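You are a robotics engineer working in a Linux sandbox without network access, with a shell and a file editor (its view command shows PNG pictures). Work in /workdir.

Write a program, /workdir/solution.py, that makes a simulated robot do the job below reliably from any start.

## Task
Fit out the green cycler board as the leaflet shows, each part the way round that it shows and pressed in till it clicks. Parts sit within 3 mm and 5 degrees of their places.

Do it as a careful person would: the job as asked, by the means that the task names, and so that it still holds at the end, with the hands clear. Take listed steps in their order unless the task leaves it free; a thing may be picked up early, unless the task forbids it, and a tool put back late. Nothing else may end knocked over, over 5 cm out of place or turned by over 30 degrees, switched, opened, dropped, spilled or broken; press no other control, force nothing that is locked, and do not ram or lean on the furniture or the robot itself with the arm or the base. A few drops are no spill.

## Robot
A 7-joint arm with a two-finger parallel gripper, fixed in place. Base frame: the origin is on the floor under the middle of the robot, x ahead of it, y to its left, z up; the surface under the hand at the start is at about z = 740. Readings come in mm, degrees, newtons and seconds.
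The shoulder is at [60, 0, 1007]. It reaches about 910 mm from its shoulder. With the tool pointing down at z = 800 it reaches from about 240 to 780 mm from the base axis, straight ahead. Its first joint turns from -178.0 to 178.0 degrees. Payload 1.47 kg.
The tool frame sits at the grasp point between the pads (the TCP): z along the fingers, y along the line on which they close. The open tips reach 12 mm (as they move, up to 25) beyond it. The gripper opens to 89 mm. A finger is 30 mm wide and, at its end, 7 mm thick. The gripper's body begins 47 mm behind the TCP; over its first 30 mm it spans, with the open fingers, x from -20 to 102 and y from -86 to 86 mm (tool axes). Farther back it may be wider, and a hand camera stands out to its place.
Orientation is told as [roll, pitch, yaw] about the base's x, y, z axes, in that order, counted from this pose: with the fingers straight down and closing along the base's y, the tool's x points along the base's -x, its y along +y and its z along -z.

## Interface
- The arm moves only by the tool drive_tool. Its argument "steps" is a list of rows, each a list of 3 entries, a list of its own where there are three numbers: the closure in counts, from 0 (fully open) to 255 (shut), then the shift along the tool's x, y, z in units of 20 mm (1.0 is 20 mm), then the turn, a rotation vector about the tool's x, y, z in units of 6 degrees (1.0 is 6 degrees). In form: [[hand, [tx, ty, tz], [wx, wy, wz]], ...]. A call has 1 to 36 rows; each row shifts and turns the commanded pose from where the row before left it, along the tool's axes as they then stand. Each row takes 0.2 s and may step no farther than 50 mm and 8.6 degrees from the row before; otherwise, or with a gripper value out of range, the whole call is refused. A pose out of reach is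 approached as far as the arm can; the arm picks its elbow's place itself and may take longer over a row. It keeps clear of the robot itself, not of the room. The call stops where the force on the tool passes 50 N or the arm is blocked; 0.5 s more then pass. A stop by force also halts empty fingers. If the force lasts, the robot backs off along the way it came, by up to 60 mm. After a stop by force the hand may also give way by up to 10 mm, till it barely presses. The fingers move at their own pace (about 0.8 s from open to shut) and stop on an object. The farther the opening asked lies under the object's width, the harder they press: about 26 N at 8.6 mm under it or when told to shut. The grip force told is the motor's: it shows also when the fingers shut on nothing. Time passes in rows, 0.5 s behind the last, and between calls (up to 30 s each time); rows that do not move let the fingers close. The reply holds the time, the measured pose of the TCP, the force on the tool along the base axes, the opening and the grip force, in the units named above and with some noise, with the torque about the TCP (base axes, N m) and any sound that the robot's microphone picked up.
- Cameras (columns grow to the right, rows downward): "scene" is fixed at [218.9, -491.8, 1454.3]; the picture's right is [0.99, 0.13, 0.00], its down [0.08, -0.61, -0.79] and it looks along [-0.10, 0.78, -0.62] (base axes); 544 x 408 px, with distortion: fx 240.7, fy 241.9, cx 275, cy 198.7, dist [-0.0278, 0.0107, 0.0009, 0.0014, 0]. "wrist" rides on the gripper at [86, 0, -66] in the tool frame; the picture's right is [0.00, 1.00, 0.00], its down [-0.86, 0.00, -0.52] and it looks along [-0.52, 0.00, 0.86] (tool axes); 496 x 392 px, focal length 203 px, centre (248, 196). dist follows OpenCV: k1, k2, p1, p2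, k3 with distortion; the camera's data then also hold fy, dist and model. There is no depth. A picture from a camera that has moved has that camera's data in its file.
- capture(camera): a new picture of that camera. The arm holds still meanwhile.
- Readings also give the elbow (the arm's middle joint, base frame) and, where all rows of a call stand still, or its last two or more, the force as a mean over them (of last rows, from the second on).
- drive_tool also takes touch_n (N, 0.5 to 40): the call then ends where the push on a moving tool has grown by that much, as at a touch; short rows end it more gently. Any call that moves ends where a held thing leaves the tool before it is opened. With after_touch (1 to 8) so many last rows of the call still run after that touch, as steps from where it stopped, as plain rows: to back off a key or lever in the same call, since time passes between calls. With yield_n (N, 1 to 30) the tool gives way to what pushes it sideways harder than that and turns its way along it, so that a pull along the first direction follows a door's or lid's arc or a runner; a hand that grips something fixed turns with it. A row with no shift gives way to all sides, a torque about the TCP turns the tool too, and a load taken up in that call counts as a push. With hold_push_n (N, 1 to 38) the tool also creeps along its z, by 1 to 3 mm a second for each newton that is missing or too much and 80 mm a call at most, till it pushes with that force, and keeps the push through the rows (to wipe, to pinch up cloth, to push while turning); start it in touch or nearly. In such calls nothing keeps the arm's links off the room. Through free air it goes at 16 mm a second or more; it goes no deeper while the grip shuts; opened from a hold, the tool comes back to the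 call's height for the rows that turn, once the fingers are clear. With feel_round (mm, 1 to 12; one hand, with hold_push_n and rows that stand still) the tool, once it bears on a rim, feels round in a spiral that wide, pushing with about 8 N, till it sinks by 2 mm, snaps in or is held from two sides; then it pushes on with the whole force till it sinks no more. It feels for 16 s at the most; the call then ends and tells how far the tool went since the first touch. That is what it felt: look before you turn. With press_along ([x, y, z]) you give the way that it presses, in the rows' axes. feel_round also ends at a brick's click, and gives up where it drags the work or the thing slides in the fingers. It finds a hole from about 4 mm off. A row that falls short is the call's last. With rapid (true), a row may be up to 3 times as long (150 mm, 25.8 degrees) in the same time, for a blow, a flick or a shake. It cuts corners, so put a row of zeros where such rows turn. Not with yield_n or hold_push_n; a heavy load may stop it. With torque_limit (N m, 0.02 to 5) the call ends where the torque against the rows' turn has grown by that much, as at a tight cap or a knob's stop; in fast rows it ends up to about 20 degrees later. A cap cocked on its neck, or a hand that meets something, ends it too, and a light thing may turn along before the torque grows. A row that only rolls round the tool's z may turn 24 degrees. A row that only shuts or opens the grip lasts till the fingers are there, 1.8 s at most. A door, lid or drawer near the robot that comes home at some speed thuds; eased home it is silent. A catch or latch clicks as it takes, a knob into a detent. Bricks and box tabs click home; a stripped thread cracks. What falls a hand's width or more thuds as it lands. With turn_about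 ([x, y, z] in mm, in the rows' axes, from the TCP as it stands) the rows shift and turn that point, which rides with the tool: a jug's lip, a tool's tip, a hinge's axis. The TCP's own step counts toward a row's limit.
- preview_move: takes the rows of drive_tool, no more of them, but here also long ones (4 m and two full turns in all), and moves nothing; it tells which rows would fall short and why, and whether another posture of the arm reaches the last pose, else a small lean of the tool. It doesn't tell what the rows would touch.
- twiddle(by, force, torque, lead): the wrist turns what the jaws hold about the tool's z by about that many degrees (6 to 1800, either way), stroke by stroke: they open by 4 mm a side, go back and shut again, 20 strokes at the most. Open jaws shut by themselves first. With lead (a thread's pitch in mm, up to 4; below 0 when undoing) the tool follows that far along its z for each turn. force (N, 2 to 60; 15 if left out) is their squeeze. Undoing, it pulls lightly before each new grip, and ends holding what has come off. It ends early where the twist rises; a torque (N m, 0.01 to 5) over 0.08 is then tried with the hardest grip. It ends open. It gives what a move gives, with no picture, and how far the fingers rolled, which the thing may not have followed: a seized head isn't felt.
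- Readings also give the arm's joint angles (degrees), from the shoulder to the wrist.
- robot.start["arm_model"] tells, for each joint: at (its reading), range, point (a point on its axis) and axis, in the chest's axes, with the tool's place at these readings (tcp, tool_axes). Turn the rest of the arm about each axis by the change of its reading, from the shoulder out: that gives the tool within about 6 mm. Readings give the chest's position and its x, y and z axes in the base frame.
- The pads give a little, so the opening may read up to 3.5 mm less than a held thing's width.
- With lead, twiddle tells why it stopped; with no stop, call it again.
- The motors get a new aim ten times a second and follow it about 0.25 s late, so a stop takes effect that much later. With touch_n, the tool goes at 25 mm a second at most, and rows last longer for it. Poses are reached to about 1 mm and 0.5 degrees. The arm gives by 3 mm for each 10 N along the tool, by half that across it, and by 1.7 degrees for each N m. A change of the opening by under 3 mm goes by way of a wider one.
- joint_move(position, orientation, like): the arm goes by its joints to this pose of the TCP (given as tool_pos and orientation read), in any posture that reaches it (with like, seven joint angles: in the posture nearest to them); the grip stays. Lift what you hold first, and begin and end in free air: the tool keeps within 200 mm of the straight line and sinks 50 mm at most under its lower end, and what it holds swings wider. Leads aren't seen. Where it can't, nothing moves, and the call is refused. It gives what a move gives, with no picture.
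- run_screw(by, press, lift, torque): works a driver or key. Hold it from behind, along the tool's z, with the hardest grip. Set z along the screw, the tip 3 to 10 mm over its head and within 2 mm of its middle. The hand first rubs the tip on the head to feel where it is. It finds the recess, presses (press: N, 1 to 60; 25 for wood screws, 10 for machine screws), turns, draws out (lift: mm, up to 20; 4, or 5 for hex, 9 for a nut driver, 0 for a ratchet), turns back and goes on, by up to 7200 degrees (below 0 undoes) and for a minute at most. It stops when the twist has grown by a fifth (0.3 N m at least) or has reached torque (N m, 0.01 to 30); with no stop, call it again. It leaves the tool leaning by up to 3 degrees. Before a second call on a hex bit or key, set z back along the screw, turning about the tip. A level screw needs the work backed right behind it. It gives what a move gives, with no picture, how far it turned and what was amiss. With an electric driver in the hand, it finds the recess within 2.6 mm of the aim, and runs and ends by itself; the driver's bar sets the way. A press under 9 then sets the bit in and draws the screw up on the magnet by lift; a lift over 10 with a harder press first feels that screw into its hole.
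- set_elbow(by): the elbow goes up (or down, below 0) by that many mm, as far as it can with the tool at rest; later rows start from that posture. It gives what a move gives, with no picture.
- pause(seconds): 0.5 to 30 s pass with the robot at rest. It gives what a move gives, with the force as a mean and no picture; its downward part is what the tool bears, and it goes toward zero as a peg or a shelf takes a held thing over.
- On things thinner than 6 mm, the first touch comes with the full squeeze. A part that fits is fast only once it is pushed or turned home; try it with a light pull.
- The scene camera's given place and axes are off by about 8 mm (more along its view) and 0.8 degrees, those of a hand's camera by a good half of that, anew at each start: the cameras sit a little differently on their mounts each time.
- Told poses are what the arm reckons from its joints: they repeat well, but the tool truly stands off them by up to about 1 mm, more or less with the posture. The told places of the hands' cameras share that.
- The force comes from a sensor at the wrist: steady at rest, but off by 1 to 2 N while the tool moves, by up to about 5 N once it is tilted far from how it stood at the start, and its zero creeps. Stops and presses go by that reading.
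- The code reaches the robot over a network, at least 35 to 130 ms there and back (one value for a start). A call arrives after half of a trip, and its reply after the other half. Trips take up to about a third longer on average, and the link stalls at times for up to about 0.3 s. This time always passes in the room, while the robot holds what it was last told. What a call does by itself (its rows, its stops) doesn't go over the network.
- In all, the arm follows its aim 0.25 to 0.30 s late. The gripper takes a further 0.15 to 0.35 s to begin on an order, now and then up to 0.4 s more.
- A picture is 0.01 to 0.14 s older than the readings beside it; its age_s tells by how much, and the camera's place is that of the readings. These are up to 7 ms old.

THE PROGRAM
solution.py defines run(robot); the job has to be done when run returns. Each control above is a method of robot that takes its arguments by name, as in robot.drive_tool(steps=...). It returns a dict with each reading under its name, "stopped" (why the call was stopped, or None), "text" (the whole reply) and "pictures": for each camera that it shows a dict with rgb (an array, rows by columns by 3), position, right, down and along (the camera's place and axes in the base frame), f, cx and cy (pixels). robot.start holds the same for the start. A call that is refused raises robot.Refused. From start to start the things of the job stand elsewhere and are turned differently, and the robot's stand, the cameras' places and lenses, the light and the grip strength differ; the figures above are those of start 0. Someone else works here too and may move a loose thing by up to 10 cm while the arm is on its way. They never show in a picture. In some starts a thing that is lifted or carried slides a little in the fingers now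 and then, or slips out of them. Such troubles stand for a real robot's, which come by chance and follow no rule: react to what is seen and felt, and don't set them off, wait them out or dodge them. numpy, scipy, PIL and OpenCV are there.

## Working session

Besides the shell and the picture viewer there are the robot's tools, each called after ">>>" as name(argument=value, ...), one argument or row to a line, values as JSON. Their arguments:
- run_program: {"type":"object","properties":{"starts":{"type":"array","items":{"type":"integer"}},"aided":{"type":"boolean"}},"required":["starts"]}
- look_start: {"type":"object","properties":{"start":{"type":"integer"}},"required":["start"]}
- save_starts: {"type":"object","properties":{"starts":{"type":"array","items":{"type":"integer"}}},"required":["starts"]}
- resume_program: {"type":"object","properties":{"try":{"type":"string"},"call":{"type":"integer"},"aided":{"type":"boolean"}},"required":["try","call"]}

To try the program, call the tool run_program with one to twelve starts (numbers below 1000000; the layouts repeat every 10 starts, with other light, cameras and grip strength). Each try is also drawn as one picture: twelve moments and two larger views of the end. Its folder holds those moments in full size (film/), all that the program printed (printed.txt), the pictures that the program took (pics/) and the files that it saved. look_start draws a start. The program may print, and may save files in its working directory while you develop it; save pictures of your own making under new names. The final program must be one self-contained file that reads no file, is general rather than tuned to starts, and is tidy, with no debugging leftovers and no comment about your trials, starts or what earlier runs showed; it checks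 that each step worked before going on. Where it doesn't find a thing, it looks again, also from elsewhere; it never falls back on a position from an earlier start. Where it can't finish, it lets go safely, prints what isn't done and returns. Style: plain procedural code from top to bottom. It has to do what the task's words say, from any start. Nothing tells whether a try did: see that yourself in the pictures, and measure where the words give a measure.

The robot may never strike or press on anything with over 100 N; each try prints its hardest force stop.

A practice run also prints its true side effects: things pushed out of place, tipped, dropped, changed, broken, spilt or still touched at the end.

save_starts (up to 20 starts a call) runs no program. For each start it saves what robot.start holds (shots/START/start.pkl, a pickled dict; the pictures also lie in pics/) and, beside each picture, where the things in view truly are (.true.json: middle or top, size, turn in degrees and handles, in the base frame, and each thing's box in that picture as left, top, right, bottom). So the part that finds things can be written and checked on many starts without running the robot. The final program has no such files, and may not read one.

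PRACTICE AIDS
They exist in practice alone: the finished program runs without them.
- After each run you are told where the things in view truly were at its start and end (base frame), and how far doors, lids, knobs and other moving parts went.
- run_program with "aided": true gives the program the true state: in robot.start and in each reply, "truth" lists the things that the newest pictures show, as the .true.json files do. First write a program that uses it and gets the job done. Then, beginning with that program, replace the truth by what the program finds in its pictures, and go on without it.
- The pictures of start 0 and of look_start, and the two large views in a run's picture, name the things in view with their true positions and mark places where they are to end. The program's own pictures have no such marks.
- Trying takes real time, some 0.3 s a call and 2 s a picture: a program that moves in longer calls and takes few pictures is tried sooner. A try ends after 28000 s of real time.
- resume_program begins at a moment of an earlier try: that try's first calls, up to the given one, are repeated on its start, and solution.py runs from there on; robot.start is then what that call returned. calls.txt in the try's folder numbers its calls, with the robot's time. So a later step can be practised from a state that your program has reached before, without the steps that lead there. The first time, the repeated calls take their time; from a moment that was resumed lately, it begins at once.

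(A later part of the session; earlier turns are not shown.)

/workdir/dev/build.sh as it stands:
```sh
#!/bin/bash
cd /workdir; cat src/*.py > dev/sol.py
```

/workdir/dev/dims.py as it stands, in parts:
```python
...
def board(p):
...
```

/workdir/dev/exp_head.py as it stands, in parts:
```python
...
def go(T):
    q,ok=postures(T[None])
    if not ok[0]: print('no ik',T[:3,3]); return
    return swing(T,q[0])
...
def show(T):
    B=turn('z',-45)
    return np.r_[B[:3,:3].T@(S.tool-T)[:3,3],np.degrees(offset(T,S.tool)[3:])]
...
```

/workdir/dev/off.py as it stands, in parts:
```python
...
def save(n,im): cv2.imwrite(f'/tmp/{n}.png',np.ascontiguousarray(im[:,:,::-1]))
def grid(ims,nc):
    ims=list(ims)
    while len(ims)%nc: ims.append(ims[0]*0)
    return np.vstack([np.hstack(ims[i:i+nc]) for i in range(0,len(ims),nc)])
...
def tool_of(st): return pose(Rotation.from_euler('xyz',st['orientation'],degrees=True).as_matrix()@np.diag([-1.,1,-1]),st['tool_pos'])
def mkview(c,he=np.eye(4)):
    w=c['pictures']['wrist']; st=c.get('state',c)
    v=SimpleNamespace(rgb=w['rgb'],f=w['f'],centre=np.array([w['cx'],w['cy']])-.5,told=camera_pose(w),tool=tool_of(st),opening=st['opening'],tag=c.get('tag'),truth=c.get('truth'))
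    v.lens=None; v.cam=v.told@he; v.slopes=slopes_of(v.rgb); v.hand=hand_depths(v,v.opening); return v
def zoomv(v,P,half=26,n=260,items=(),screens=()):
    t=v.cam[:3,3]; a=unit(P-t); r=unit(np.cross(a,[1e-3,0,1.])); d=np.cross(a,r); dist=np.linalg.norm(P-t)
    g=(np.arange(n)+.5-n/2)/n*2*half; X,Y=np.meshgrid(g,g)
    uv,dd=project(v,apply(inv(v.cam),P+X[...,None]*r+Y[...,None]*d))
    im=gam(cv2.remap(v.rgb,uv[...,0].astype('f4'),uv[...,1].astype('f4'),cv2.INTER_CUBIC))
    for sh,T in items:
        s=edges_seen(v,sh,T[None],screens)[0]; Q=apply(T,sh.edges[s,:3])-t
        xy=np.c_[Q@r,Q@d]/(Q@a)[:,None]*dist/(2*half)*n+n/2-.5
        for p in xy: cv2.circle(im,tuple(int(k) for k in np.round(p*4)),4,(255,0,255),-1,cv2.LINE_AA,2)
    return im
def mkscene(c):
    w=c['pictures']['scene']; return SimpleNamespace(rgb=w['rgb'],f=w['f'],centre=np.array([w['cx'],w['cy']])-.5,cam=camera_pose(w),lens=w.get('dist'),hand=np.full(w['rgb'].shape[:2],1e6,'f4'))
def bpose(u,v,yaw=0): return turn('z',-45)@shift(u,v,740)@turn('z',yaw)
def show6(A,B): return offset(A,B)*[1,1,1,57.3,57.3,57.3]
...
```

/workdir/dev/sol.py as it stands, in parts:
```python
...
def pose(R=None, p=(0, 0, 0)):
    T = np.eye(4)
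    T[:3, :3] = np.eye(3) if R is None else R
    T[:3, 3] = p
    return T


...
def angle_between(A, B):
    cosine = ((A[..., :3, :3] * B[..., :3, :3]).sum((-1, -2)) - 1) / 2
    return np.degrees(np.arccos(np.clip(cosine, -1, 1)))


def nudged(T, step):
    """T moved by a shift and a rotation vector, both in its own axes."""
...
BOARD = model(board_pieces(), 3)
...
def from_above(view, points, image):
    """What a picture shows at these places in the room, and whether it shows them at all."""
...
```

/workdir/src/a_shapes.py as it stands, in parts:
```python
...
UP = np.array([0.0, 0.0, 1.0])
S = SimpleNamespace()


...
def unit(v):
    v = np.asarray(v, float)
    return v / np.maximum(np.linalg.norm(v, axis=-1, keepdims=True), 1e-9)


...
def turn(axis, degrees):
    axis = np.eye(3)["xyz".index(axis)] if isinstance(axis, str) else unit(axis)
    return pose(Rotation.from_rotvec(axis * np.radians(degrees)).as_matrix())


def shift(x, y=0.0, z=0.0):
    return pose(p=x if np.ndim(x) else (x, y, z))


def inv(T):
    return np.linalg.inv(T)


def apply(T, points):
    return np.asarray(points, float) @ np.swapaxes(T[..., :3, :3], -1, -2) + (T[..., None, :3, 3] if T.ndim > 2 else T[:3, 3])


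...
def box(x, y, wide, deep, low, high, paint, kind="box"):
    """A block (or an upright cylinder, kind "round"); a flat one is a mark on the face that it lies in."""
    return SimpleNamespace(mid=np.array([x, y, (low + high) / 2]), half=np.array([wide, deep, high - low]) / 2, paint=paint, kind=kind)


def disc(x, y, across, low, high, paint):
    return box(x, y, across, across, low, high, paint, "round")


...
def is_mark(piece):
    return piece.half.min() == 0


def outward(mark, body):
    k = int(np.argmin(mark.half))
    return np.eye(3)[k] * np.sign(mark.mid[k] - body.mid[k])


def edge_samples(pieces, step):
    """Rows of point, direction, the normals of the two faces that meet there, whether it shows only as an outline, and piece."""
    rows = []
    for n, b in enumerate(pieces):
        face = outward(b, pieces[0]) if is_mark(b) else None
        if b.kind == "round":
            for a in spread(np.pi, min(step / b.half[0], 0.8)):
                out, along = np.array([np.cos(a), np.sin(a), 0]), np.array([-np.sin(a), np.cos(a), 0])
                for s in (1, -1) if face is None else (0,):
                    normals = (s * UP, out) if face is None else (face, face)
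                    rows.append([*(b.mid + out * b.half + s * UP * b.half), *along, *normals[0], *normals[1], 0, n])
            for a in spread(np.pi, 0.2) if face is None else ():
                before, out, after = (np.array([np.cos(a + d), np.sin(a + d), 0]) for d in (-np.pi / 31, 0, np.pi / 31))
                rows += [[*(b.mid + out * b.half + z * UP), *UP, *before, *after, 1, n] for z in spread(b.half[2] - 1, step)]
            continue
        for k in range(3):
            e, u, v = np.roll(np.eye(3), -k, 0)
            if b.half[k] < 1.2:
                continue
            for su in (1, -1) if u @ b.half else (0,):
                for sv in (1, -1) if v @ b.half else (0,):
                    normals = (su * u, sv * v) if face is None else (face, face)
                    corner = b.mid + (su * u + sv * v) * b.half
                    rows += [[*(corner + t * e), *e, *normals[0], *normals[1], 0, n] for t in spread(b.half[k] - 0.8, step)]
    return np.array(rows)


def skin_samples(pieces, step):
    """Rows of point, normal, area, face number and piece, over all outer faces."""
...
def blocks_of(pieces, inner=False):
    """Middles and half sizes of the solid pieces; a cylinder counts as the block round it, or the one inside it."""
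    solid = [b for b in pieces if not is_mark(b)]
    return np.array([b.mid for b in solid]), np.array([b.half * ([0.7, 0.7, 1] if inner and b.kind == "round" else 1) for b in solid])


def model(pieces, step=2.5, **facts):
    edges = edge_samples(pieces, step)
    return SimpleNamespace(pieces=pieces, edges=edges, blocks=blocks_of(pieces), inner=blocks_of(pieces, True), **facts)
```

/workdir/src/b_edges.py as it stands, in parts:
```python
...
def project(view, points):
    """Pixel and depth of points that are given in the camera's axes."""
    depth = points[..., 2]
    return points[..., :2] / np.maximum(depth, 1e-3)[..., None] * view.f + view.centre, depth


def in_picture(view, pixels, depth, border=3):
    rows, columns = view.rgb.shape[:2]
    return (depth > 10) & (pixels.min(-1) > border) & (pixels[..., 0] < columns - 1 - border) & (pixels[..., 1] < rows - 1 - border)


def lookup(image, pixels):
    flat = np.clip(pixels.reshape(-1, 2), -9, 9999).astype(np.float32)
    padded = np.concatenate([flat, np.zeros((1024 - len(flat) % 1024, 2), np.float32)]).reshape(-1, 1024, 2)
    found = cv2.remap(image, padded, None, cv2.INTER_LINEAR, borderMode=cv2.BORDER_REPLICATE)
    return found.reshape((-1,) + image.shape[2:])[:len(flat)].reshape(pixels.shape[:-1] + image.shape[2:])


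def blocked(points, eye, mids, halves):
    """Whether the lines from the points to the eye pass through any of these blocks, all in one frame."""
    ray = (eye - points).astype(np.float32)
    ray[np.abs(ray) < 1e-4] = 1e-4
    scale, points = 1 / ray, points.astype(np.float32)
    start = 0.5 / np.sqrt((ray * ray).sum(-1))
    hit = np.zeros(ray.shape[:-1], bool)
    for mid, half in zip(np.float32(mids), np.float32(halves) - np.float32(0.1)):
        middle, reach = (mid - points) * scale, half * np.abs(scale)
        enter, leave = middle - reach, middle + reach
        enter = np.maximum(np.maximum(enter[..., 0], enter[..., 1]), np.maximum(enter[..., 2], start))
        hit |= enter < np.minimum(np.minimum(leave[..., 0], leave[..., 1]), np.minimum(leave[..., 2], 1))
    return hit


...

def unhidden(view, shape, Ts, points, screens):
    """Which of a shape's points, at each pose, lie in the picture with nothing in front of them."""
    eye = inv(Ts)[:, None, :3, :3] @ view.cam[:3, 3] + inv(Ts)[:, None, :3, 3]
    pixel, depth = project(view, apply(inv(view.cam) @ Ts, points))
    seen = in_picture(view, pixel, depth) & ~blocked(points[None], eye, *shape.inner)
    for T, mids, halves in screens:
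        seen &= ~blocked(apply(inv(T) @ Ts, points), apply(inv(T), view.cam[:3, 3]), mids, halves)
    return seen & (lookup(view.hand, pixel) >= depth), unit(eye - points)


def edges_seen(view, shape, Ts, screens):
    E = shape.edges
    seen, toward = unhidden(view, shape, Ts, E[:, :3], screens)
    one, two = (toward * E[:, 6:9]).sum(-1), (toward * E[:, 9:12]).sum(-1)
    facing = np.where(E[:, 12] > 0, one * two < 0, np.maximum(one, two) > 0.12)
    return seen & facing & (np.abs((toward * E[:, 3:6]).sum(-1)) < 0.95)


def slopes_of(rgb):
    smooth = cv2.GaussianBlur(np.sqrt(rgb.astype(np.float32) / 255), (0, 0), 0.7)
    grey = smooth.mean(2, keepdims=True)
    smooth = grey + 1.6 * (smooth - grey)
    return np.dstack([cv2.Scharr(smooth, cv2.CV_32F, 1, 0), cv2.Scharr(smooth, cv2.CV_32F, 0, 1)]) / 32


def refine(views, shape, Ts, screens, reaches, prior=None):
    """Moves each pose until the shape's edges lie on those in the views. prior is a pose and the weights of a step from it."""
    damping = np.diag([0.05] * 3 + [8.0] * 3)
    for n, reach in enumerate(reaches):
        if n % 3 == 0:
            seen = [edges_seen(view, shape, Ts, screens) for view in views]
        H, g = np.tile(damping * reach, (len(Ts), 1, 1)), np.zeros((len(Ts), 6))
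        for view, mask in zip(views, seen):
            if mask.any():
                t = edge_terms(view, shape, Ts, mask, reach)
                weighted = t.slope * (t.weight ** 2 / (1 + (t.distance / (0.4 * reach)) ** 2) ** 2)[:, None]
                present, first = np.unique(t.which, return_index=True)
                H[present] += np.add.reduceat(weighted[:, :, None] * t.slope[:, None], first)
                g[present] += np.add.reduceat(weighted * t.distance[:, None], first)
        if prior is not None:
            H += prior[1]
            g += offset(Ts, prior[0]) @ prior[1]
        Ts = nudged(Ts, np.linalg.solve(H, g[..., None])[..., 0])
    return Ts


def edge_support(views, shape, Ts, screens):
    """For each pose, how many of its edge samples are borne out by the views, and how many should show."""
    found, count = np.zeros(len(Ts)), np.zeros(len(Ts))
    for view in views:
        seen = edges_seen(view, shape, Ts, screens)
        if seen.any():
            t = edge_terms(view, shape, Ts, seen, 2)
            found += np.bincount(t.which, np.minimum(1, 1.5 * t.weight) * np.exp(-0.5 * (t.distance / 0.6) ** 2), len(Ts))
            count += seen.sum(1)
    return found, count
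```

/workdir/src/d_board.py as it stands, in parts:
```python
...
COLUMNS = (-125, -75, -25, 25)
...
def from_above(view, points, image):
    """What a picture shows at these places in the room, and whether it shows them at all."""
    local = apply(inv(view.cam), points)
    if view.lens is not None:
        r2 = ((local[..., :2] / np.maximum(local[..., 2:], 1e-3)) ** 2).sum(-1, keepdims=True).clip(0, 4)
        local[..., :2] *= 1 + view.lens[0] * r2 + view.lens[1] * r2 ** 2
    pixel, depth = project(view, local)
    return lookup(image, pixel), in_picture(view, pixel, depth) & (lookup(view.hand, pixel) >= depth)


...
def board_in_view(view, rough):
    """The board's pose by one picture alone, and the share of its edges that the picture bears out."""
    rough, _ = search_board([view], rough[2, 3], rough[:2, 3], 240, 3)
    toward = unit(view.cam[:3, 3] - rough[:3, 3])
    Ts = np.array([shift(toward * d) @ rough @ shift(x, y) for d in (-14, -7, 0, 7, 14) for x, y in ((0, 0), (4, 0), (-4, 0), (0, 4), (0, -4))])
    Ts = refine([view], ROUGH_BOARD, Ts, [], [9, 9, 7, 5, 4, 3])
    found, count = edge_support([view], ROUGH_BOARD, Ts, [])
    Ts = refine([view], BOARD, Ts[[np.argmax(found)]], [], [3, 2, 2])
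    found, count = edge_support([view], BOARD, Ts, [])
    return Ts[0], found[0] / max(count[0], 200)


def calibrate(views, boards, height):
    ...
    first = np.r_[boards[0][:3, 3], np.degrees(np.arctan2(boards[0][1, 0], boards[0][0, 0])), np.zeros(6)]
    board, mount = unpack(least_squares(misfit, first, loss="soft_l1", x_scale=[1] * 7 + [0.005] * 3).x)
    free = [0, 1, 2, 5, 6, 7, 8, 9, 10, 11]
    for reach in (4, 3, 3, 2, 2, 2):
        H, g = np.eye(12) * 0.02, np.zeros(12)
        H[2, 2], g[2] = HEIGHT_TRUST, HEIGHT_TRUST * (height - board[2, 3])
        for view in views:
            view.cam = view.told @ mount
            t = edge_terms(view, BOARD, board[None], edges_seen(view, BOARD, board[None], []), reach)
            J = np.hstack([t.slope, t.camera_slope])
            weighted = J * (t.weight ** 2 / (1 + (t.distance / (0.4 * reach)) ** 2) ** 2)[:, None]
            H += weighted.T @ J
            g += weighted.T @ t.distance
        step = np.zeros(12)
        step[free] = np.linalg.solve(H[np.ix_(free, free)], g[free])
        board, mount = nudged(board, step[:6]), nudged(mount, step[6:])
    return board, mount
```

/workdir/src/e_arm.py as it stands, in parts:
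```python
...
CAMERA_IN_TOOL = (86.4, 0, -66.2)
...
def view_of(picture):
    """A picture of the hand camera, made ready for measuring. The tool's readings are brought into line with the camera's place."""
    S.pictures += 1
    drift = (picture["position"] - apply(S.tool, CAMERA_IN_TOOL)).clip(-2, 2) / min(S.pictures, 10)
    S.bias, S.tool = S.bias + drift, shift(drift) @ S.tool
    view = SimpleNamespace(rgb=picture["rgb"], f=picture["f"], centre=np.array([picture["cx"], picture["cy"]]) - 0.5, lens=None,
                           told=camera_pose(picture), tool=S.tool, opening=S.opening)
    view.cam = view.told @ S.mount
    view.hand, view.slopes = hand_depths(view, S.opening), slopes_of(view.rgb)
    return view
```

View /tmp/a.png

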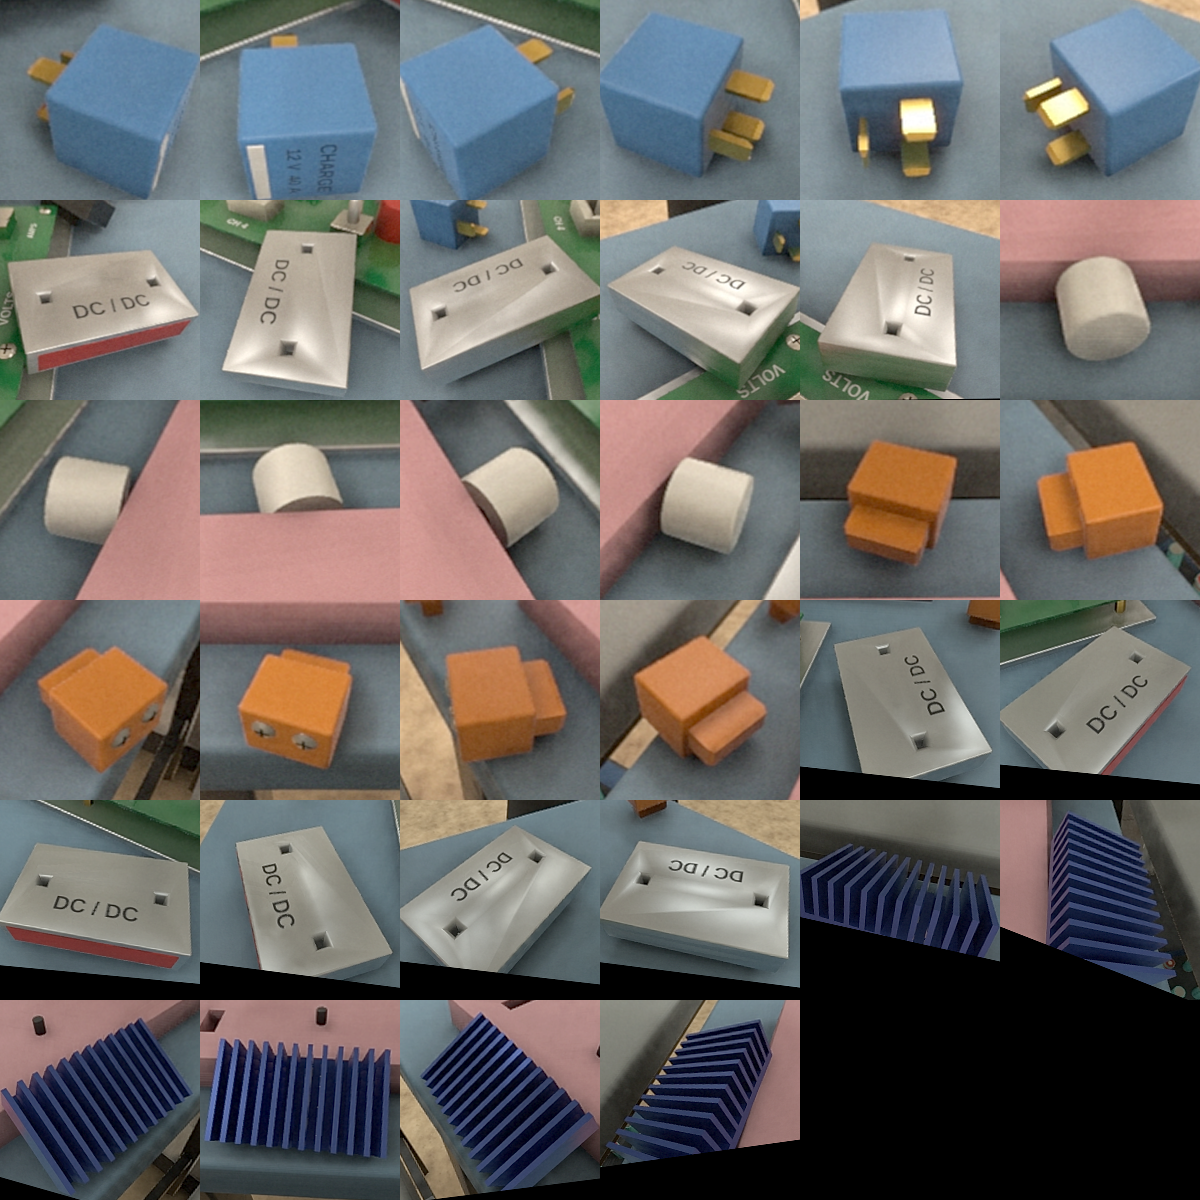

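```bash
cd /workdir; python - <<'EOF'
p='/workdir/src/a_shapes.py'; s=open(p).read()
s=s.replace('''    for n, b in enumerate(pieces):
        face = outward(b, pieces[0]) if is_mark(b) else None
''','''    for n, b in enumerate(pieces):
        face = outward(b, pieces[0]) if is_mark(b) else None
        if b.paint in PRINTS:
            continue
''')
s=s.replace('''S = SimpleNamespace()
''','''PRINTS = {"dark print": -0.12, "light print": 0.15}
S = SimpleNamespace()
''')
a=s.index('def model(')
s=s[:a]+'''def corners_of(mids, halves):
    signs = np.array([(x, y, z) for x in (-1, 1) for y in (-1, 1) for z in (-1, 1)])
    return (np.reshape(mids, (-1, 1, 3)) + signs * np.reshape(halves, (-1, 1, 3))).reshape(-1, 3)


def model(pieces, step=2.5, **facts):
    return SimpleNamespace(pieces=pieces, solids=[b for b in pieces if not is_mark(b)], edges=edge_samples(pieces, step),
                           inner=blocks_of(pieces, True), corners=corners_of(*blocks_of(pieces)), **facts)
'''
open(p,'w').write(s)
p='/workdir/src/b_edges.py'; s=open(p).read()
a=s.index('def unhidden('); b=s.index('def slopes_of')
s=s[:a]+'''def edges_seen(view, shape, Ts):
    """Which edge samples face the camera, at each pose, with nothing in front of them."""
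    E, M = shape.edges, inv(view.cam) @ Ts
    eye = inv(M)[:, None, :3, 3]
    pixel, depth = project(view, apply(M, E[:, :3]))
    toward = unit(eye - E[:, :3])
    one, two = (toward * E[:, 6:9]).sum(-1), (toward * E[:, 9:12]).sum(-1)
    facing = np.where(E[:, 12] > 0, one * two < 0, np.maximum(one, two) > 0.12) & (np.abs((toward * E[:, 3:6]).sum(-1)) < 0.95)
    return facing & in_picture(view, pixel, depth) & (nearest(view.depth, pixel) > depth - 3) & ~blocked(E[None, :, :3], eye, *shape.inner)


'''+s[b:]
s=s.replace('''def blocked(''','''def nearest(image, pixels):
    rows, columns = image.shape[:2]
    return image[(pixels[..., 1] + 0.5).clip(0, rows - 1).astype(int), (pixels[..., 0] + 0.5).clip(0, columns - 1).astype(int)]


def blocked(''')
s=s.replace("refine(views, shape, Ts, screens, reaches","refine(views, shape, Ts, reaches").replace("edges_seen(view, shape, Ts, screens)","edges_seen(view, shape, Ts)").replace("edge_support(views, shape, Ts, screens)","edge_support(views, shape, Ts)")
open(p,'w').write(s)
p='/workdir/src/d_board.py'; s=open(p).read()
s=s.replace("Ts, [], [","Ts, [").replace("Ts, [])","Ts)").replace("]], [], [3","]], [3").replace("board[None], [])","board[None])").replace("(lookup(view.hand, pixel) >= depth)","(nearest(view.depth, pixel) > depth - 3)")
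open(p,'w').write(s)
p='/workdir/src/e_arm.py'; s=open(p).read()
s=s.replace('''    view.hand, view.slopes = hand_depths(view, S.opening), slopes_of(view.rgb)
''','''    view.depth, view.slopes = hand_depths(view), slopes_of(view.rgb)
''')
open(p,'w').write(s)
p='/workdir/dev/off.py'; s=open(p).read()
s=s.replace("v.hand=hand_depths(v,v.opening)","v.depth=hand_depths(v)").replace("T[None],screens)","T[None])").replace("hand=np.full","depth=np.full")
s=s.replace("def mkview(c,he=np.eye(4)):","def mkview(c,he=np.eye(4),bias=None):").replace("    v.lens=None; v.cam","    v.tool=v.tool.copy(); v.tool[:3,3]=v.told[:3,3]-v.tool[:3,:3]@CAMERA_IN_TOOL\n    v.lens=None; v.cam")
open(p,'w').write(s)
EOF
cat > src/c_hand.py <<'EOF'


# ---------------------------------------------------------------- the hand

def fingertip(opening):
    """How far the tips reach beyond the TCP: the fingers swing on 55 mm links."""
    return np.sqrt(55 ** 2 - (opening / 2 - 9) ** 2) - 29.9


def finger_outlines(opening):
    """Half width and outline (y and z in the tool's frame) of a finger's plate, its rib, and its two links."""
    y, z = opening / 2, fingertip(opening)
    return [(15, [(y, z), (y + 6.3, z), (y + 6.3, z - 40), (y, z - 40)]),
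            (8.5, [(y + 6, z - 11.5), (y + 14, z - 11.5), (y + 14, z - 42), (y + 6, z - 42)]),
            (18, [(y + 3, z - 44), (y + 14, z - 38), (y + 34, z - 60), (42, -95), (12, -76)]),
            (9, [(y + 14, z - 40), (y + 33, z - 56), (y + 47, z - 75), (45, -95), (35, -70)])]


def hand_depths(view):
    """A depth picture of the hand, to tell what it hides."""
    depths = np.full(view.rgb.shape[:2], 1e6, np.float32)
    to_camera = inv(view.cam) @ view.tool
    for wide, outline in finger_outlines(view.opening)[::-1]:
        for side in (1, -1):
            pixel, _ = project(view, apply(to_camera, [(x, side * y, z) for x in (-wide, wide) for y, z in outline]))
            cv2.fillConvexPoly(depths, cv2.convexHull(np.int32(pixel.round())), 1.0)
    pixel, _ = project(view, apply(to_camera, (22, 0, -47)))
    depths[int(pixel[1]):] = 1
    return cv2.erode(depths, np.ones((5, 5), np.uint8))
EOF
cat > src/d_parts.py <<'EOF'


# ---------------------------------------------------------------- the parts

def relay(paint):
    return [box(0, 0, 26.7, 26.7, 0, 25.8, paint), box(0, -10.5, 22.4, 3.4, 25.8, 25.8, "white"), box(0, 3.5, 19, 3.5, 25.8, 25.8, "dark print"),
            box(8, -3, 1.2, 6.5, -10, 0, "brass"), box(-8, -3, 1.2, 6.5, -10, 0, "brass"), box(0, 9, 6.5, 1.2, -10, 0, "brass")]


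def fuse(paint):
    return ([box(0, 0, 28.8, 8.8, 0, 20.9, paint)] + [box(0, y, 14, 0, 8, 18, "light print") for y in (-4.4, 4.4)]
            + [box(x, 0, 8, 1.6, -11, 0, "steel") for x in (-8.4, 8.4)])


def terminal_block():
    return ([box(0, 0, 21.7, 16.7, 0, 17.8, "orange"), box(0, 0, 18, 7, -8, 0, "orange")]
            + [box(x, -8.35, 6, 0, 5, 13, "black") for x in (-5, 5)] + [disc(x, 3, 5.6, 17.8, 17.8, "steel") for x in (-5, 5)])


def converter():
    return ([box(0, 0, 57.8, 35.8, 0, 13, "steel"), box(0, -17.9, 52, 0, 1.5, 11, "red"), box(0, -8.7, 27, 5.5, 13, 13, "dark print")]
            + [box(x, 0, 4.3, 4.3, 13, 13, "black") for x in (-20, 20)] + [box(x, y, 2, 2, -7, 0, "brass") for x, y in ((-22, 0), (22, 8), (22, -8))])


def heat_sink():
    return ([box(0, 0, 56, 34, 0, 16, "navy")] + [box(x, 0, 3.6, 3.6, -7, 0, "navy") for x in (-20, 20)]
            + [box(4.95 * k, 0, 3.35, 33, 16, 16, "navy") for k in range(-5, 6)])


def display():
    return [box(0, 0, 55.8, 25.8, 0, 14, "black"), box(0, 3.1, 48, 15.6, 14, 14, "screen"), box(0, -9.3, 48, 4.5, 14, 14, "white"),
            box(0, 0, 32, 2.5, -7, 0, "brass")]


def knob(paint):
    return [disc(0, 0, 19.8, 0, 17, paint), disc(0, 0, 6, 0, 0, "black")]


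def part_model(name, pieces, fits):
    """fits: the turns about its axis, in degrees, that leave a part looking the same."""
    body, low = pieces[0], min(b.mid[2] - b.half[2] for b in pieces)
    shape = model(pieces, name=name, fits=fits, body=body, paint=body.paint, pins=-low, height=2 * body.half[2], round=body.kind == "round")
    shape.skins = [skin_samples(pieces, step) for step in (np.sqrt(np.prod(body.half) ** (2 / 3) / 9), 1.7)]
    return shape


BLUE_RELAY, GREY_RELAY = (part_model(f"{name} relay", relay(paint), (0,)) for name, paint in (("blue", "sky"), ("grey", "grey")))
FUSES = [part_model(f"{paint} fuse", fuse(paint), (0, 180)) for paint in ("red", "yellow", "blue", "green")]
TERMINAL = part_model("terminal block", terminal_block(), (0,))
CONVERTER = part_model("converter", converter(), (0,))
HEAT_SINK = part_model("heat sink", heat_sink(), (0, 180))
DISPLAY = part_model("display", display(), (0,))
KNOBS = [part_model(f"{paint} knob", knob(paint), tuple(range(0, 360, 30))) for paint in ("red", "white")]

# The leaflet's steps in their order: each part with its place on the board.
STEPS = ([(shape, (x, 45, 27.2)) for shape, x in zip((BLUE_RELAY, GREY_RELAY, GREY_RELAY, BLUE_RELAY), COLUMNS)]
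         + [(shape, (x, -8, 28.2)) for shape, x in zip(FUSES, COLUMNS)]
         + [(TERMINAL, (x, -55, 25.2)) for x in COLUMNS]
         + [(CONVERTER, (105, 47, 24.2)), (HEAT_SINK, (105, 47, 37.2)), (DISPLAY, (105, -6, 24.3))]
         + [(shape, (x, -53, 23.2)) for shape, x in zip(KNOBS, (80, 130))])

HOLDER = model([box(0, 0, 160, 240, 0, 17, "foam")], 4)
LEAFLET = model([box(0, 0, 420, 3, 0, 325, None)], 6)
LEAFLET_PLACE = shift(2, 112, 0) @ turn("x", -35)
BENCH = ((-450, 400), (-200, 305))
EOF
cat > src/f_colours.py <<'EOF'


# ---------------------------------------------------------------- colours

# Each paint's colour in full light, and how far its hue strays.
PAINTS = {"bench": (92, 112, 124, 1), "foam": (195, 133, 133, 1), "board": (48, 88, 48, 1.5), "floor": (180, 140, 95, 1.5),
          "black": (52, 49, 46, 2), "white": (222, 212, 194, 1), "steel": (170, 164, 152, 2), "brass": (200, 160, 70, 2.5),
          "sky": (80, 128, 178, 1), "grey": (162, 157, 151, 1), "red": (186, 52, 43, 1.5), "yellow": (215, 168, 52, 1.5),
          "blue": (50, 74, 150, 1.5), "green": (70, 155, 72, 1.5), "orange": (205, 112, 40, 1.5), "navy": (40, 50, 100, 1.5),
          "screen": (140, 147, 112, 1)}
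PAINT_NUMBER = {paint: n for n, paint in enumerate(PAINTS)}
BLANK = len(PAINTS)
CELLS, CELL_LOW, CELL_SIZE = (25, 110, 100), np.array([2.0, -1.5, -1.7]), np.array([0.15, 0.03, 0.03])


def colour_cells(rgb):
    """Colours as cells in a table of brightness and two hue ratios."""
    light = np.log(rgb + 8.0)
    measures = np.stack([light.mean(-1), light[..., 0] - light[..., 1], light[..., 2] - light[..., 1]], -1)
    return np.ravel_multi_index(tuple(np.moveaxis((measures - CELL_LOW) / CELL_SIZE, -1, 0).astype(int)), CELLS, mode="clip")


def paint_table(red, green, blue, stray):
    """How likely each colour cell is for a paint, in light and shade and with some sheen on it."""
    rng = np.random.default_rng(0)
    light = np.exp(np.where(rng.random(30000) < 0.6, rng.normal(0, 0.3, 30000), rng.uniform(-2.2, 0, 30000)))[:, None]
    sheen = np.exp(rng.normal(-4.8, 1.4, (30000, 1))) - 0.008
    lit = light * ((np.array([red, green, blue]) / 255) ** 2.2 + sheen)
    counts = np.bincount(colour_cells(255 * lit.clip(0, 1) ** (1 / 2.2)), minlength=np.prod(CELLS)).reshape(CELLS) / 30000
    return sum(share * ndimage.gaussian_filter(counts, (0.6, wide * stray, wide * stray)) for share, wide in ((0.85, 0.9), (0.15, 2))).ravel()


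LIKELY = np.float32([paint_table(*paint) for paint in PAINTS.values()] + [np.zeros(np.prod(CELLS))])
ANY_COLOUR = np.float32(2e-5)


def cast(origin, rays, piece):
    """How far along each ray a piece is met, in the piece's own frame; very far where it is missed."""
    scale = 1 / np.where(np.abs(rays) < 1e-6, np.float32(1e-6), rays)
    middle, reach = np.float32(piece.mid - origin) * scale, np.float32(piece.half) * np.abs(scale)
    enter, leave = middle - reach, middle + reach
    if piece.kind == "round":
        a, start = (rays[..., :2] ** 2).sum(-1) + 1e-9, (origin - piece.mid)[..., :2]
        closest = -(rays[..., :2] * start).sum(-1) / a
        inside = closest ** 2 + (piece.half[0] ** 2 - (start ** 2).sum(-1)) / a
        enter[..., 0], leave[..., 0] = closest - np.sqrt(inside.clip(0)), np.where(inside > 0, closest + np.sqrt(inside.clip(0)), -1e6)
    enter = np.maximum(np.maximum(enter[..., 0], enter[..., 1]), enter[..., 2])
    leave = np.minimum(np.minimum(leave[..., 0], leave[..., 1]), leave[..., 2])
    return np.where((enter < leave) & (enter > 0), enter, np.float32(1e6))


def window(view, points, border):
    """The rows and columns of a picture that hold these points, which are given in the camera's axes."""
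    pixel, depth = project(view, points)
    size = view.rgb.shape[1::-1]
    if depth.max() < 10:
        return slice(0, 0), slice(0, 0)
    low, high = np.clip(pixel.min(0) - border, 0, size).astype(int), np.clip(pixel.max(0) + border + 1, 0, size).astype(int)
    return slice(low[1], high[1]), slice(low[0], high[0])


def draw(view, things, painted):
    """Enters things in a view's pictures of depth and of the paint that is to be expected."""
    for shape, T in things:
        M = inv(view.cam) @ T
        for piece in shape.solids:
            part = window(view, apply(M, corners_of(piece.mid, piece.half)), 3)
            if view.rays[part].size:
                depth = cast(inv(M)[:3, 3], view.rays[part] @ np.float32(M[:3, :3]), piece)
                known = painted and piece.paint is not None
                depth = depth if known else cv2.erode(depth, np.ones((3, 3), np.uint8))
                front = depth < view.depth[part]
                view.depth[part][front], view.expected[part][front] = depth[front], PAINT_NUMBER[piece.paint] if known else BLANK


def stage(view):
    """Works out what a view should show of the bench, the board, the holders and the leaflet, and takes the cast out of its colours."""
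    rows, columns = view.rgb.shape[:2]
    view.cam = view.told @ S.mount
    view.rays = np.float32(np.dstack([*np.meshgrid(np.arange(columns) - view.centre[0], np.arange(rows) - view.centre[1]), np.full((rows, columns), view.f)]) / view.f)
    to_board = inv(S.board) @ view.cam
    rays = view.rays @ to_board[:3, :3].T
    hand, bench = hand_depths(view), np.float32(to_board[2, 3] / np.maximum(-rays[..., 2], 1e-3))
    x, y = np.moveaxis(to_board[:2, 3] + rays[..., :2] * bench[..., None], -1, 0)
    on_bench = (x > BENCH[0][0] - 300) & (x < BENCH[0][1]) & (y > BENCH[1][0] + 10) & (y < BENCH[1][1])
    view.depth = np.minimum(hand, bench)
    view.expected = np.where(hand < bench, BLANK, np.where(on_bench, PAINT_NUMBER["bench"], PAINT_NUMBER["floor"])).astype(np.uint8)
    draw(view, S.fixtures, True)
    smooth = cv2.GaussianBlur(view.rgb.astype(np.float32), (0, 0), 0.6)
    light, expected = np.log(smooth[::3, ::3] + 8), view.expected[::3, ::3]
    errors = np.vstack([np.log(np.add(PAINTS[paint][:3], 8)) - light[expected == PAINT_NUMBER[paint]] for paint in ("bench", "foam")])
    for within in (0.15, 0.08, 0.05):
        fitting = errors[np.ptp(errors - S.tint, axis=1) < within]
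        tint = np.median(fitting, 0) if len(fitting) > 300 else S.tint
        S.tint = tint
    view.colours = (smooth + 8) * np.float32(np.exp(S.tint)) - 8
    view.cells, view.light = colour_cells(view.colours), np.log(view.colours + 8).mean(2)
    return view


def cut(view, middle, reach, others):
    """The piece of a staged view round a place, with the other parts blanked out; None if it does not show that place."""
    pixel, depth = project(view, apply(inv(view.cam), middle))
    if depth < 20:
        return None
    part = window(view, apply(inv(view.cam), corners_of(middle, np.full(3, reach))), 8)
    if min(view.rgb[part].shape[:2]) < 12:
        return None
    piece = SimpleNamespace(**vars(view))
    for name in ("rgb", "slopes", "rays", "depth", "expected", "cells", "light"):
        setattr(piece, name, getattr(view, name)[part].copy())
    piece.centre = view.centre - (part[1].start, part[0].start)
    draw(piece, others, False)
    return piece


def evidence(view, paint):
    """For each pixel, from -1 to 1, how much better this paint explains it than what is expected there or any other paint."""
    own = LIKELY[PAINT_NUMBER[paint]]
    rest = 0.01 * (LIKELY.sum(0) - own) + ANY_COLOUR
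    odds = (own[view.cells] + ANY_COLOUR / 8) / (LIKELY[view.expected, view.cells] + rest[view.cells])
    return np.where(view.expected == BLANK, 0, (np.log(odds) / 2).clip(-1, 1)).astype(np.float32)
EOF
dev/build.sh; cat > /tmp/t.py <<'EOF'
import time; t0=time.time()
import sys; sys.path.insert(0,'/workdir/dev')
from off import *
print('import',time.time()-t0)
cal=pickle.load(open('dev/cal.pkl','rb'))
s=9; B,m=cal[s]; S.board=B; S.mount=m; S.tint=np.zeros(3)
V=[mkview(c,m) for c in pickle.load(open(f'runs/004_start29/out.pkl','rb'))[1:]]
B,m=cal[29]; S.board=B; S.mount=m
for v in V: v.cam=v.told@m
# leaflet size
T=B@LEAFLET_PLACE
import json,glob
for f in glob.glob('shots/*/pics/000_scene.true.json'):
    for t in json.load(open(f)) if isinstance(json.load(open(f)),list) else json.load(open(f))['things']:
        if 'leaf' in t['name'] or 'holder' in t['name']: print(f,t)
EOF
python /tmp/t.py | cut -c1-300 | head
```

```text
import 0.8862402439117432
```

```bash
cd /workdir; grep -l -i leaflet -r shots start0 runs --include=*.json --include=*.txt | head -3; cat > /tmp/t.py <<'EOF'
import sys; sys.path.insert(0,'/workdir/dev')
from off import *
import glob
cal=pickle.load(open('dev/cal.pkl','rb'))
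seen=set()
for f in glob.glob('runs/*/out.pkl'):
    for c in pickle.load(open(f,'rb')):
        for t in c.get('truth') or []:
            if ('leaf' in t['name'] or 'holder' in t['name'] or 'plug' in t['name']) and (f,t['name']) not in seen:
                s=int(f.split('start')[1].split('/')[0]); seen.add((f,t['name'])); B=cal[20+s%10][0]
                print(s,t['name'],apply(inv(B),t['centre']),t['size'],t['yaw'],t['tilt'],t.get('foot_top_z'))
B,m=cal[9]; V=[mkview(c,m) for c in pickle.load(open(f'runs/005_start9/out.pkl','rb'))]+[mkview(c,m) for c in pickle.load(open(f'runs/013_start9/out.pkl','rb'))]
T=B@LEAFLET_PLACE
T2=refine(V,LEAFLET,T[None],[12,12,8,8,6,4,3,3])[0]; print(show6(T,T2),edge_support(V,LEAFLET,T2[None]))
n=[edges_seen(v,LEAFLET,T2[None]).sum() for v in V]; ims=[]
for i in np.argsort(n)[-4:]:
    v=V[i]; im=v.rgb.copy(); px,_=project(v,apply(inv(v.cam)@T2,LEAFLET.edges[edges_seen(v,LEAFLET,T2[None])[0],:3]))
    for p in px: cv2.circle(im,tuple(int(k) for k in p),1,(255,0,255),-1)
    ims.append(im)
save('a',grid(ims,2))
EOF
python /tmp/t.py | cut -c1-300 | head -30
```

```text
24 module holder [279.78 -21.58  12.  ] [160.0, 240.0, 24.0] -45.0 0 [740.0, 764.0]
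24 relay holder [-274.59  -20.16    8.  ] [160.0, 240.0, 17.0] -45.0 0 [740.0, 757.0]
24 white plug [-417.38   -2.83    6.  ] [12.0, 12.0, 46.0] -45.0 90 [740.0, 752.0]
9 relay holder [-277.17  -19.94    8.  ] [160.0, 240.0, 17.0] -45.0 0 [740.0, 757.0]
[-1.93 -6.2   2.3   2.29 -0.    0.06] (array([1182.88]), array([2617.]))
```

View /tmp/a.png

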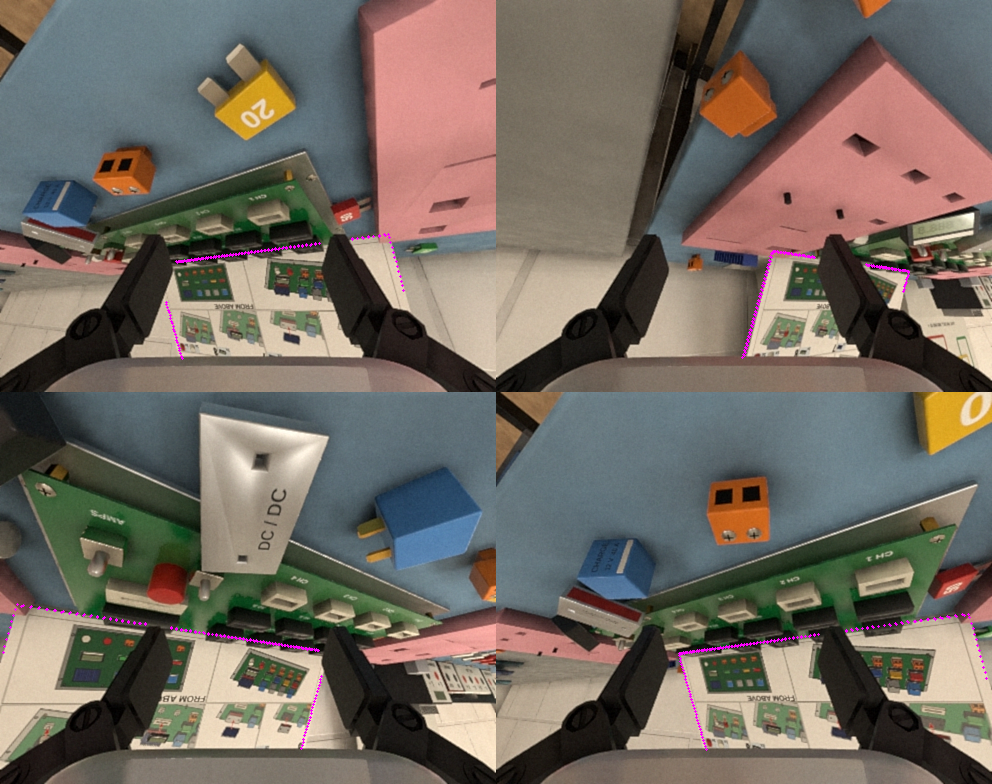

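```bash
cd /workdir; sed -i 's/LEAFLET = model(\[box(0, 0, 420, 3, 0, 325, None)\], 6)/LEAFLET = model([box(0, 0, 420, 3, 0, 320, None)], 6)/; s/LEAFLET_PLACE = .*/LEAFLET_PLACE = shift(0, 108.5, 1) @ turn("x", -33)/' src/d_parts.py
cat > src/g_find.py <<'EOF'


# ---------------------------------------------------------------- finding things

CUBE_TURNS = np.array([pose(R) for R in Rotation.create_group("O").as_matrix()])
RESTING = np.array([turn("z", yaw) @ T for T in (turn("x", 0), turn("x", 90), turn("y", 90)) for yaw in range(0, 180, 12)])
ANY_TURNS = np.array([pose(R) for R in Rotation.random(400, 0).as_matrix()])


def brightness(paint):
    return np.log(np.add(PAINTS[paint][:3], 8)).mean()


def views_round(views, shape, middle, reach, others):
    """The pieces of these views round a place, each with its evidence for the paint of every piece of a part."""
    pieces = [piece for piece in (cut(view, middle, reach, others) for view in views) if piece is not None]
    for piece in pieces:
        found = {paint: evidence(piece, paint) for paint in {b.paint for b in shape.pieces} - set(PRINTS)}
        found.update({paint: found[shape.paint].clip(0) for paint in PRINTS})
        piece.evidence = np.dstack([found[b.paint] for b in shape.pieces])
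    return pieces


def colour_fit(views, shape, Ts, fine):
    """For each pose: the area of the part's skin that the colours and marks bear out, less the area that they speak against,
    and the area that should show."""
    skin = np.float32(shape.skins[fine])
    piece, borne, shown = skin[:, 8].astype(int), np.zeros(len(Ts)), np.zeros(len(Ts))
    pins = np.array([n > 0 and not is_mark(b) for n, b in enumerate(shape.pieces)])[piece]
    for view in views:
        M = inv(view.cam) @ Ts
        eye = np.float32(inv(M)[:, :3, 3])
        facing = (eye @ skin[:, 3:6].T - (skin[:, :3] * skin[:, 3:6]).sum(1)) / np.linalg.norm(eye, axis=1)[:, None]
        facing[:, pins] *= ~blocked(skin[None, pins, :3], eye[:, None], shape.inner[0][:1], shape.inner[1][:1])
        pixel, depth = project(view, apply(np.float32(M), skin[:, :3]))
        rows, columns = view.depth.shape
        row, column = (pixel[..., 1] + 0.5).clip(0, rows - 1).astype(int), (pixel[..., 0] + 0.5).clip(0, columns - 1).astype(int)
        area = facing.clip(0) * skin[:, 6] * in_picture(view, pixel, depth, 0) * (view.depth[row, column] > depth - 3)
        borne += (area * view.evidence[row, column, piece]).sum(1)
        shown += (area * (view.expected[row, column] != BLANK)).sum(1)
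        for n, b in enumerate(shape.pieces if fine else ()):
            due = PRINTS[b.paint] if b.paint in PRINTS else 0.4 * (brightness(b.paint) - brightness(shape.paint))
            if is_mark(b) and abs(due) > 0.08:
                mark, plain = piece == n, (skin[:, 7] == skin[piece == n, 7][0]) & (piece == 0)
                on, off = ((area * view.light[row, column])[:, k].sum(1) / (area[:, k].sum(1) + 1e-6) for k in (mark, plain))
                borne += 3 * area[:, mark].sum(1) * (((on - off) / due).clip(-0.3, 1) - 0.4)
    return borne, shown


def merit(views, shape, Ts, fine):
    """How well each pose agrees with the views; no part reaches into the bench."""
    sunk = (S.board[2, 3] - 1.5 - apply(Ts, shape.corners)[..., 2].min(1)).clip(0)
    total = colour_fit(views, shape, Ts, fine)[0] - 0.6 * len(views) * np.prod(shape.body.half) ** (1 / 3) * sunk
    if fine:
        found, count = edge_support(views, shape, Ts)
        total += 8 * (found - 0.35 * count)
    return total


def climb(views, shape, Ts, sizes):
    """Tries random steps of these sizes (mm) from each pose, and keeps the best."""
    rng, middle = np.random.default_rng(1), shift(shape.body.mid)
    for size in sizes:
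        steps = rng.normal(size=(len(Ts), 12, 6)) * size * np.repeat([1, 1.2 / shape.body.half.max()], 3)
        steps[:, 0], steps[:, 1:5, 3:], steps[:, 5:9, :3] = 0, 0, 0
        tried = nudged(np.repeat(Ts @ middle, 12, 0), steps.reshape(-1, 6)) @ inv(middle)
        Ts = tried[merit(views, shape, tried, False).reshape(-1, 12).argmax(1) + 12 * np.arange(len(Ts))]
    return Ts


def best_of(views, shape, Ts, count, fine):
    """The best few of these poses that differ from each other."""
    kept = np.zeros((0, 4, 4))
    for T in Ts[np.argsort(-merit(views, shape, Ts, fine))]:
        if len(kept) < count and not same_pose(shape, kept, T, 2, 12).any():
            kept = np.concatenate([kept, T[None]])
    return kept


def same_pose(shape, Ts, T, mm, degrees):
    if shape.round:
        apart = np.degrees(np.arccos((Ts[..., :3, 2] @ T[:3, 2]).clip(-1, 1)))
    else:
        apart = np.min([angle_between(Ts, T @ turn("z", a)) for a in shape.fits], 0)
    return (apart < degrees) & (np.linalg.norm((Ts - T)[..., :3, :] @ np.r_[shape.body.mid, 1], axis=-1) < mm)


def turned_over(shape, Ts):
    """These poses with the part's body left where it is, but its faces swapped in all ways that keep roughly its outline."""
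    middle, half = shift(shape.body.mid), shape.body.half
    swaps = CUBE_TURNS[np.abs(np.log(np.abs(CUBE_TURNS[:, :3, :3]) @ half / half)).max(1) < 0.4]
    return (Ts[:, None] @ middle @ swaps @ inv(middle)).reshape(-1, 4, 4)


def judge(views, shape, Ts):
    """The best of these poses once they are fitted to the edges, with how sure it is (up to about 1) and its lead over the next."""
    Ts = best_of(views, shape, refine(views, shape, Ts, [4, 3, 3, 2, 2, 2]), 2, True)
    merits, (borne, shown), (found, count) = merit(views, shape, Ts, True), colour_fit(views, shape, Ts, True), edge_support(views, shape, Ts)
    least = 2 * np.prod(shape.body.half) ** (2 / 3) * max(len(views), 2) / 2
    return SimpleNamespace(shape=shape, pose=Ts[0], colour=borne[0] / max(shown[0], least), edges=found[0] / max(count[0], 30),
                           lead=(merits[0] - merits[-1]) / max(shown[0], least) if len(Ts) > 1 else 1.0)


def locate(views, shape, middle, others, seeds=()):
    """The pose of a part that lies about here, whichever way up."""
    views = views_round(views, shape, middle, shape.body.half.max() + 20, others)
    Ts = shift(middle) @ np.concatenate([RESTING, ANY_TURNS]) @ shift(-shape.body.mid)
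    Ts = np.concatenate([best_of(views, shape, Ts[:len(RESTING)], 8, False), best_of(views, shape, Ts, 12, False)])
    Ts = best_of(views, shape, climb(views, shape, Ts, [3, 3, 2, 2]), 6, False)
    Ts = best_of(views, shape, refine(views, shape, climb(views, shape, Ts, [2, 1.5, 1, 1]), [5, 4, 3]), 2, True)
    Ts = best_of(views, shape, turned_over(shape, np.array([*Ts, *seeds])), 8, True)
    return judge(views, shape, np.concatenate([Ts, climb(views, shape, Ts, [1.5, 1, 0.7])]))


def grid_of(bounds, cell, heights):
    """Points in the base frame, by height, y and x of the board's frame."""
    z, y, x = np.meshgrid(heights, np.arange(*bounds[1], cell), np.arange(*bounds[0], cell), indexing="ij")
    return np.float32(apply(S.board, np.stack([x, y, z], -1)))


def spots(views, shapes, bounds, others):
    """For each kind of part: the places where the views agree on its colours, best first."""
    points = grid_of(bounds, 4, np.arange(3, 56, 4))
    total, count = np.zeros((len(shapes),) + points.shape[:-1], np.float32), np.zeros(points.shape[:-1], np.float32)
    for view in views:
        view = cut(view, points.mean((0, 1, 2)), np.ptp(bounds, axis=1).max() * 0.75, others, True)
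        pixel, depth = project(view, apply(np.float32(inv(view.cam)), points))
        seen = in_picture(view, pixel, depth) & (depth < 600)
        seen[seen] = (nearest(view.depth, pixel[seen]) > depth[seen]) & (nearest(view.expected, pixel[seen]) != BLANK)
        count += seen
        for k, shape in enumerate(shapes):
            found = np.max([evidence(view, b.paint) * (1 if b.paint == shape.paint or b.paint == "screen" else 0.3)
                            for b in shape.pieces if b.paint not in PRINTS], 0)
            total[k][seen] += nearest(found, pixel[seen])
    for k, shape in enumerate(shapes):
        size = np.prod(shape.body.half) ** (1 / 3) / 4
        agreed = ndimage.gaussian_filter(np.where(count > 1, total[k] / (count + 1), 0).clip(0) ** 2, 0.55 * size, mode="constant")
        peaks = np.argwhere((agreed == ndimage.maximum_filter(agreed, int(4 * size) | 1)) & (agreed > 0.03))
        yield sorted(((agreed[tuple(p)], points[tuple(p)].astype(float)) for p in peaks), key=lambda spot: -spot[0])


def find_holders(views):
    """The foam holders' poses."""
    points = grid_of(BENCH, 2, [17])[0]
    total, count = np.zeros(points.shape[:2]), np.zeros(points.shape[:2])
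    for view in views:
        found, seen = from_above(view, points, evidence(view, "foam"))
        total, count = total + found * seen, count + seen
    patches = cv2.morphologyEx(np.uint8(total > 0.4 * count), cv2.MORPH_OPEN, np.ones((7, 7), np.uint8))
    holders = []
    for outline in cv2.findContours(patches, cv2.RETR_EXTERNAL, cv2.CHAIN_APPROX_SIMPLE)[0]:
        (x, y), (wide, deep), yaw = cv2.minAreaRect(outline)
        if 4 * wide * deep > 20000:
            T = S.board @ shift(BENCH[0][0] + 2 * x, BENCH[1][0] + 2 * y) @ turn("z", yaw + 90 * (wide > deep))
            holders.append(refine(views, HOLDER, T[None], [6, 6, 4, 3, 2, 2], (T, np.diag([0, 0, 1e4, 1e8, 1e8, 0])))[0])
    return holders
EOF
python - <<'EOF'
p='/workdir/src/f_colours.py'; s=open(p).read()
s=s.replace('''def cut(view, middle, reach, others):''','''def cut(view, middle, reach, others, whole=False):''')
s=s.replace('''    if depth < 20:
        return None
    part = window(view, apply(inv(view.cam), corners_of(middle, np.full(3, reach))), 8)
''','''    if depth < 20 and not whole:
        return None
    part = (slice(0, None), slice(0, None)) if whole else window(view, apply(inv(view.cam), corners_of(middle, np.full(3, reach))), 8)
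''')
s=s.replace('''    own = LIKELY[PAINT_NUMBER[paint]]
    rest = 0.01 * (LIKELY.sum(0) - own) + ANY_COLOUR
    odds = (own[view.cells] + ANY_COLOUR / 8) / (LIKELY[view.expected, view.cells] + rest[view.cells])
''','''    own = LIKELY[PAINT_NUMBER[paint]][view.cells]
    odds = (own + ANY_COLOUR / 8) / (LIKELY[view.expected, view.cells] + 0.02 * (ANY_PAINT[view.cells] - own) + ANY_COLOUR)
''')
s=s.replace("ANY_COLOUR = np.float32(2e-5)","ANY_PAINT, ANY_COLOUR = LIKELY.sum(0), np.float32(2e-5)")
open(p,'w').write(s)
EOF
cat >> dev/off.py <<'EOF'
def setup(s,f=None,first=1):
    cal=pickle.load(open('/workdir/dev/cal.pkl','rb')); B,m=cal[s]; S.board=B; S.mount=m; S.tint=np.zeros(3)
    S.fixtures=[(BOARD,B),(LEAFLET,B@LEAFLET_PLACE)]
    V=[stage(mkview(c,m)) for c in pickle.load(open(f or f'/workdir/runs/004_start{s}/out.pkl','rb'))[first:]]
    H=find_holders(V); S.fixtures+=[(HOLDER,T) for T in H]
    return [stage(v) for v in V]
EOF
dev/build.sh; cat > /tmp/t.py <<'EOF'
import sys; sys.path.insert(0,'/workdir/dev')
from off import *
t0=time.time(); V=setup(24); print(time.time()-t0,S.tint,[show6(S.board,T) for sh,T in S.fixtures[2:]])
ims=[]
pal=np.uint8([p[:3] for p in PAINTS.values()]+[(255,0,255)])
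for v in (V[8],V[10]):
    ev=np.array([evidence(v,p) for p in PAINTS]); cl=pal[ev.argmax(0)]*(ev.max(0)>.3)[...,None]
    ims+=[np.uint8(v.colours.clip(0,255)),pal[v.expected],cl]
save('a',grid(ims,3))
EOF
python /tmp/t.py
```

```text
1.0829555988311768 [0.17 0.15 0.13] [array([277.03, -22.49,   0.  ,   0.  ,  -0.  ,   0.34]), array([-276.65,  -18.7 ,    0.  ,    0.  ,    0.  , -179.9 ])]
```

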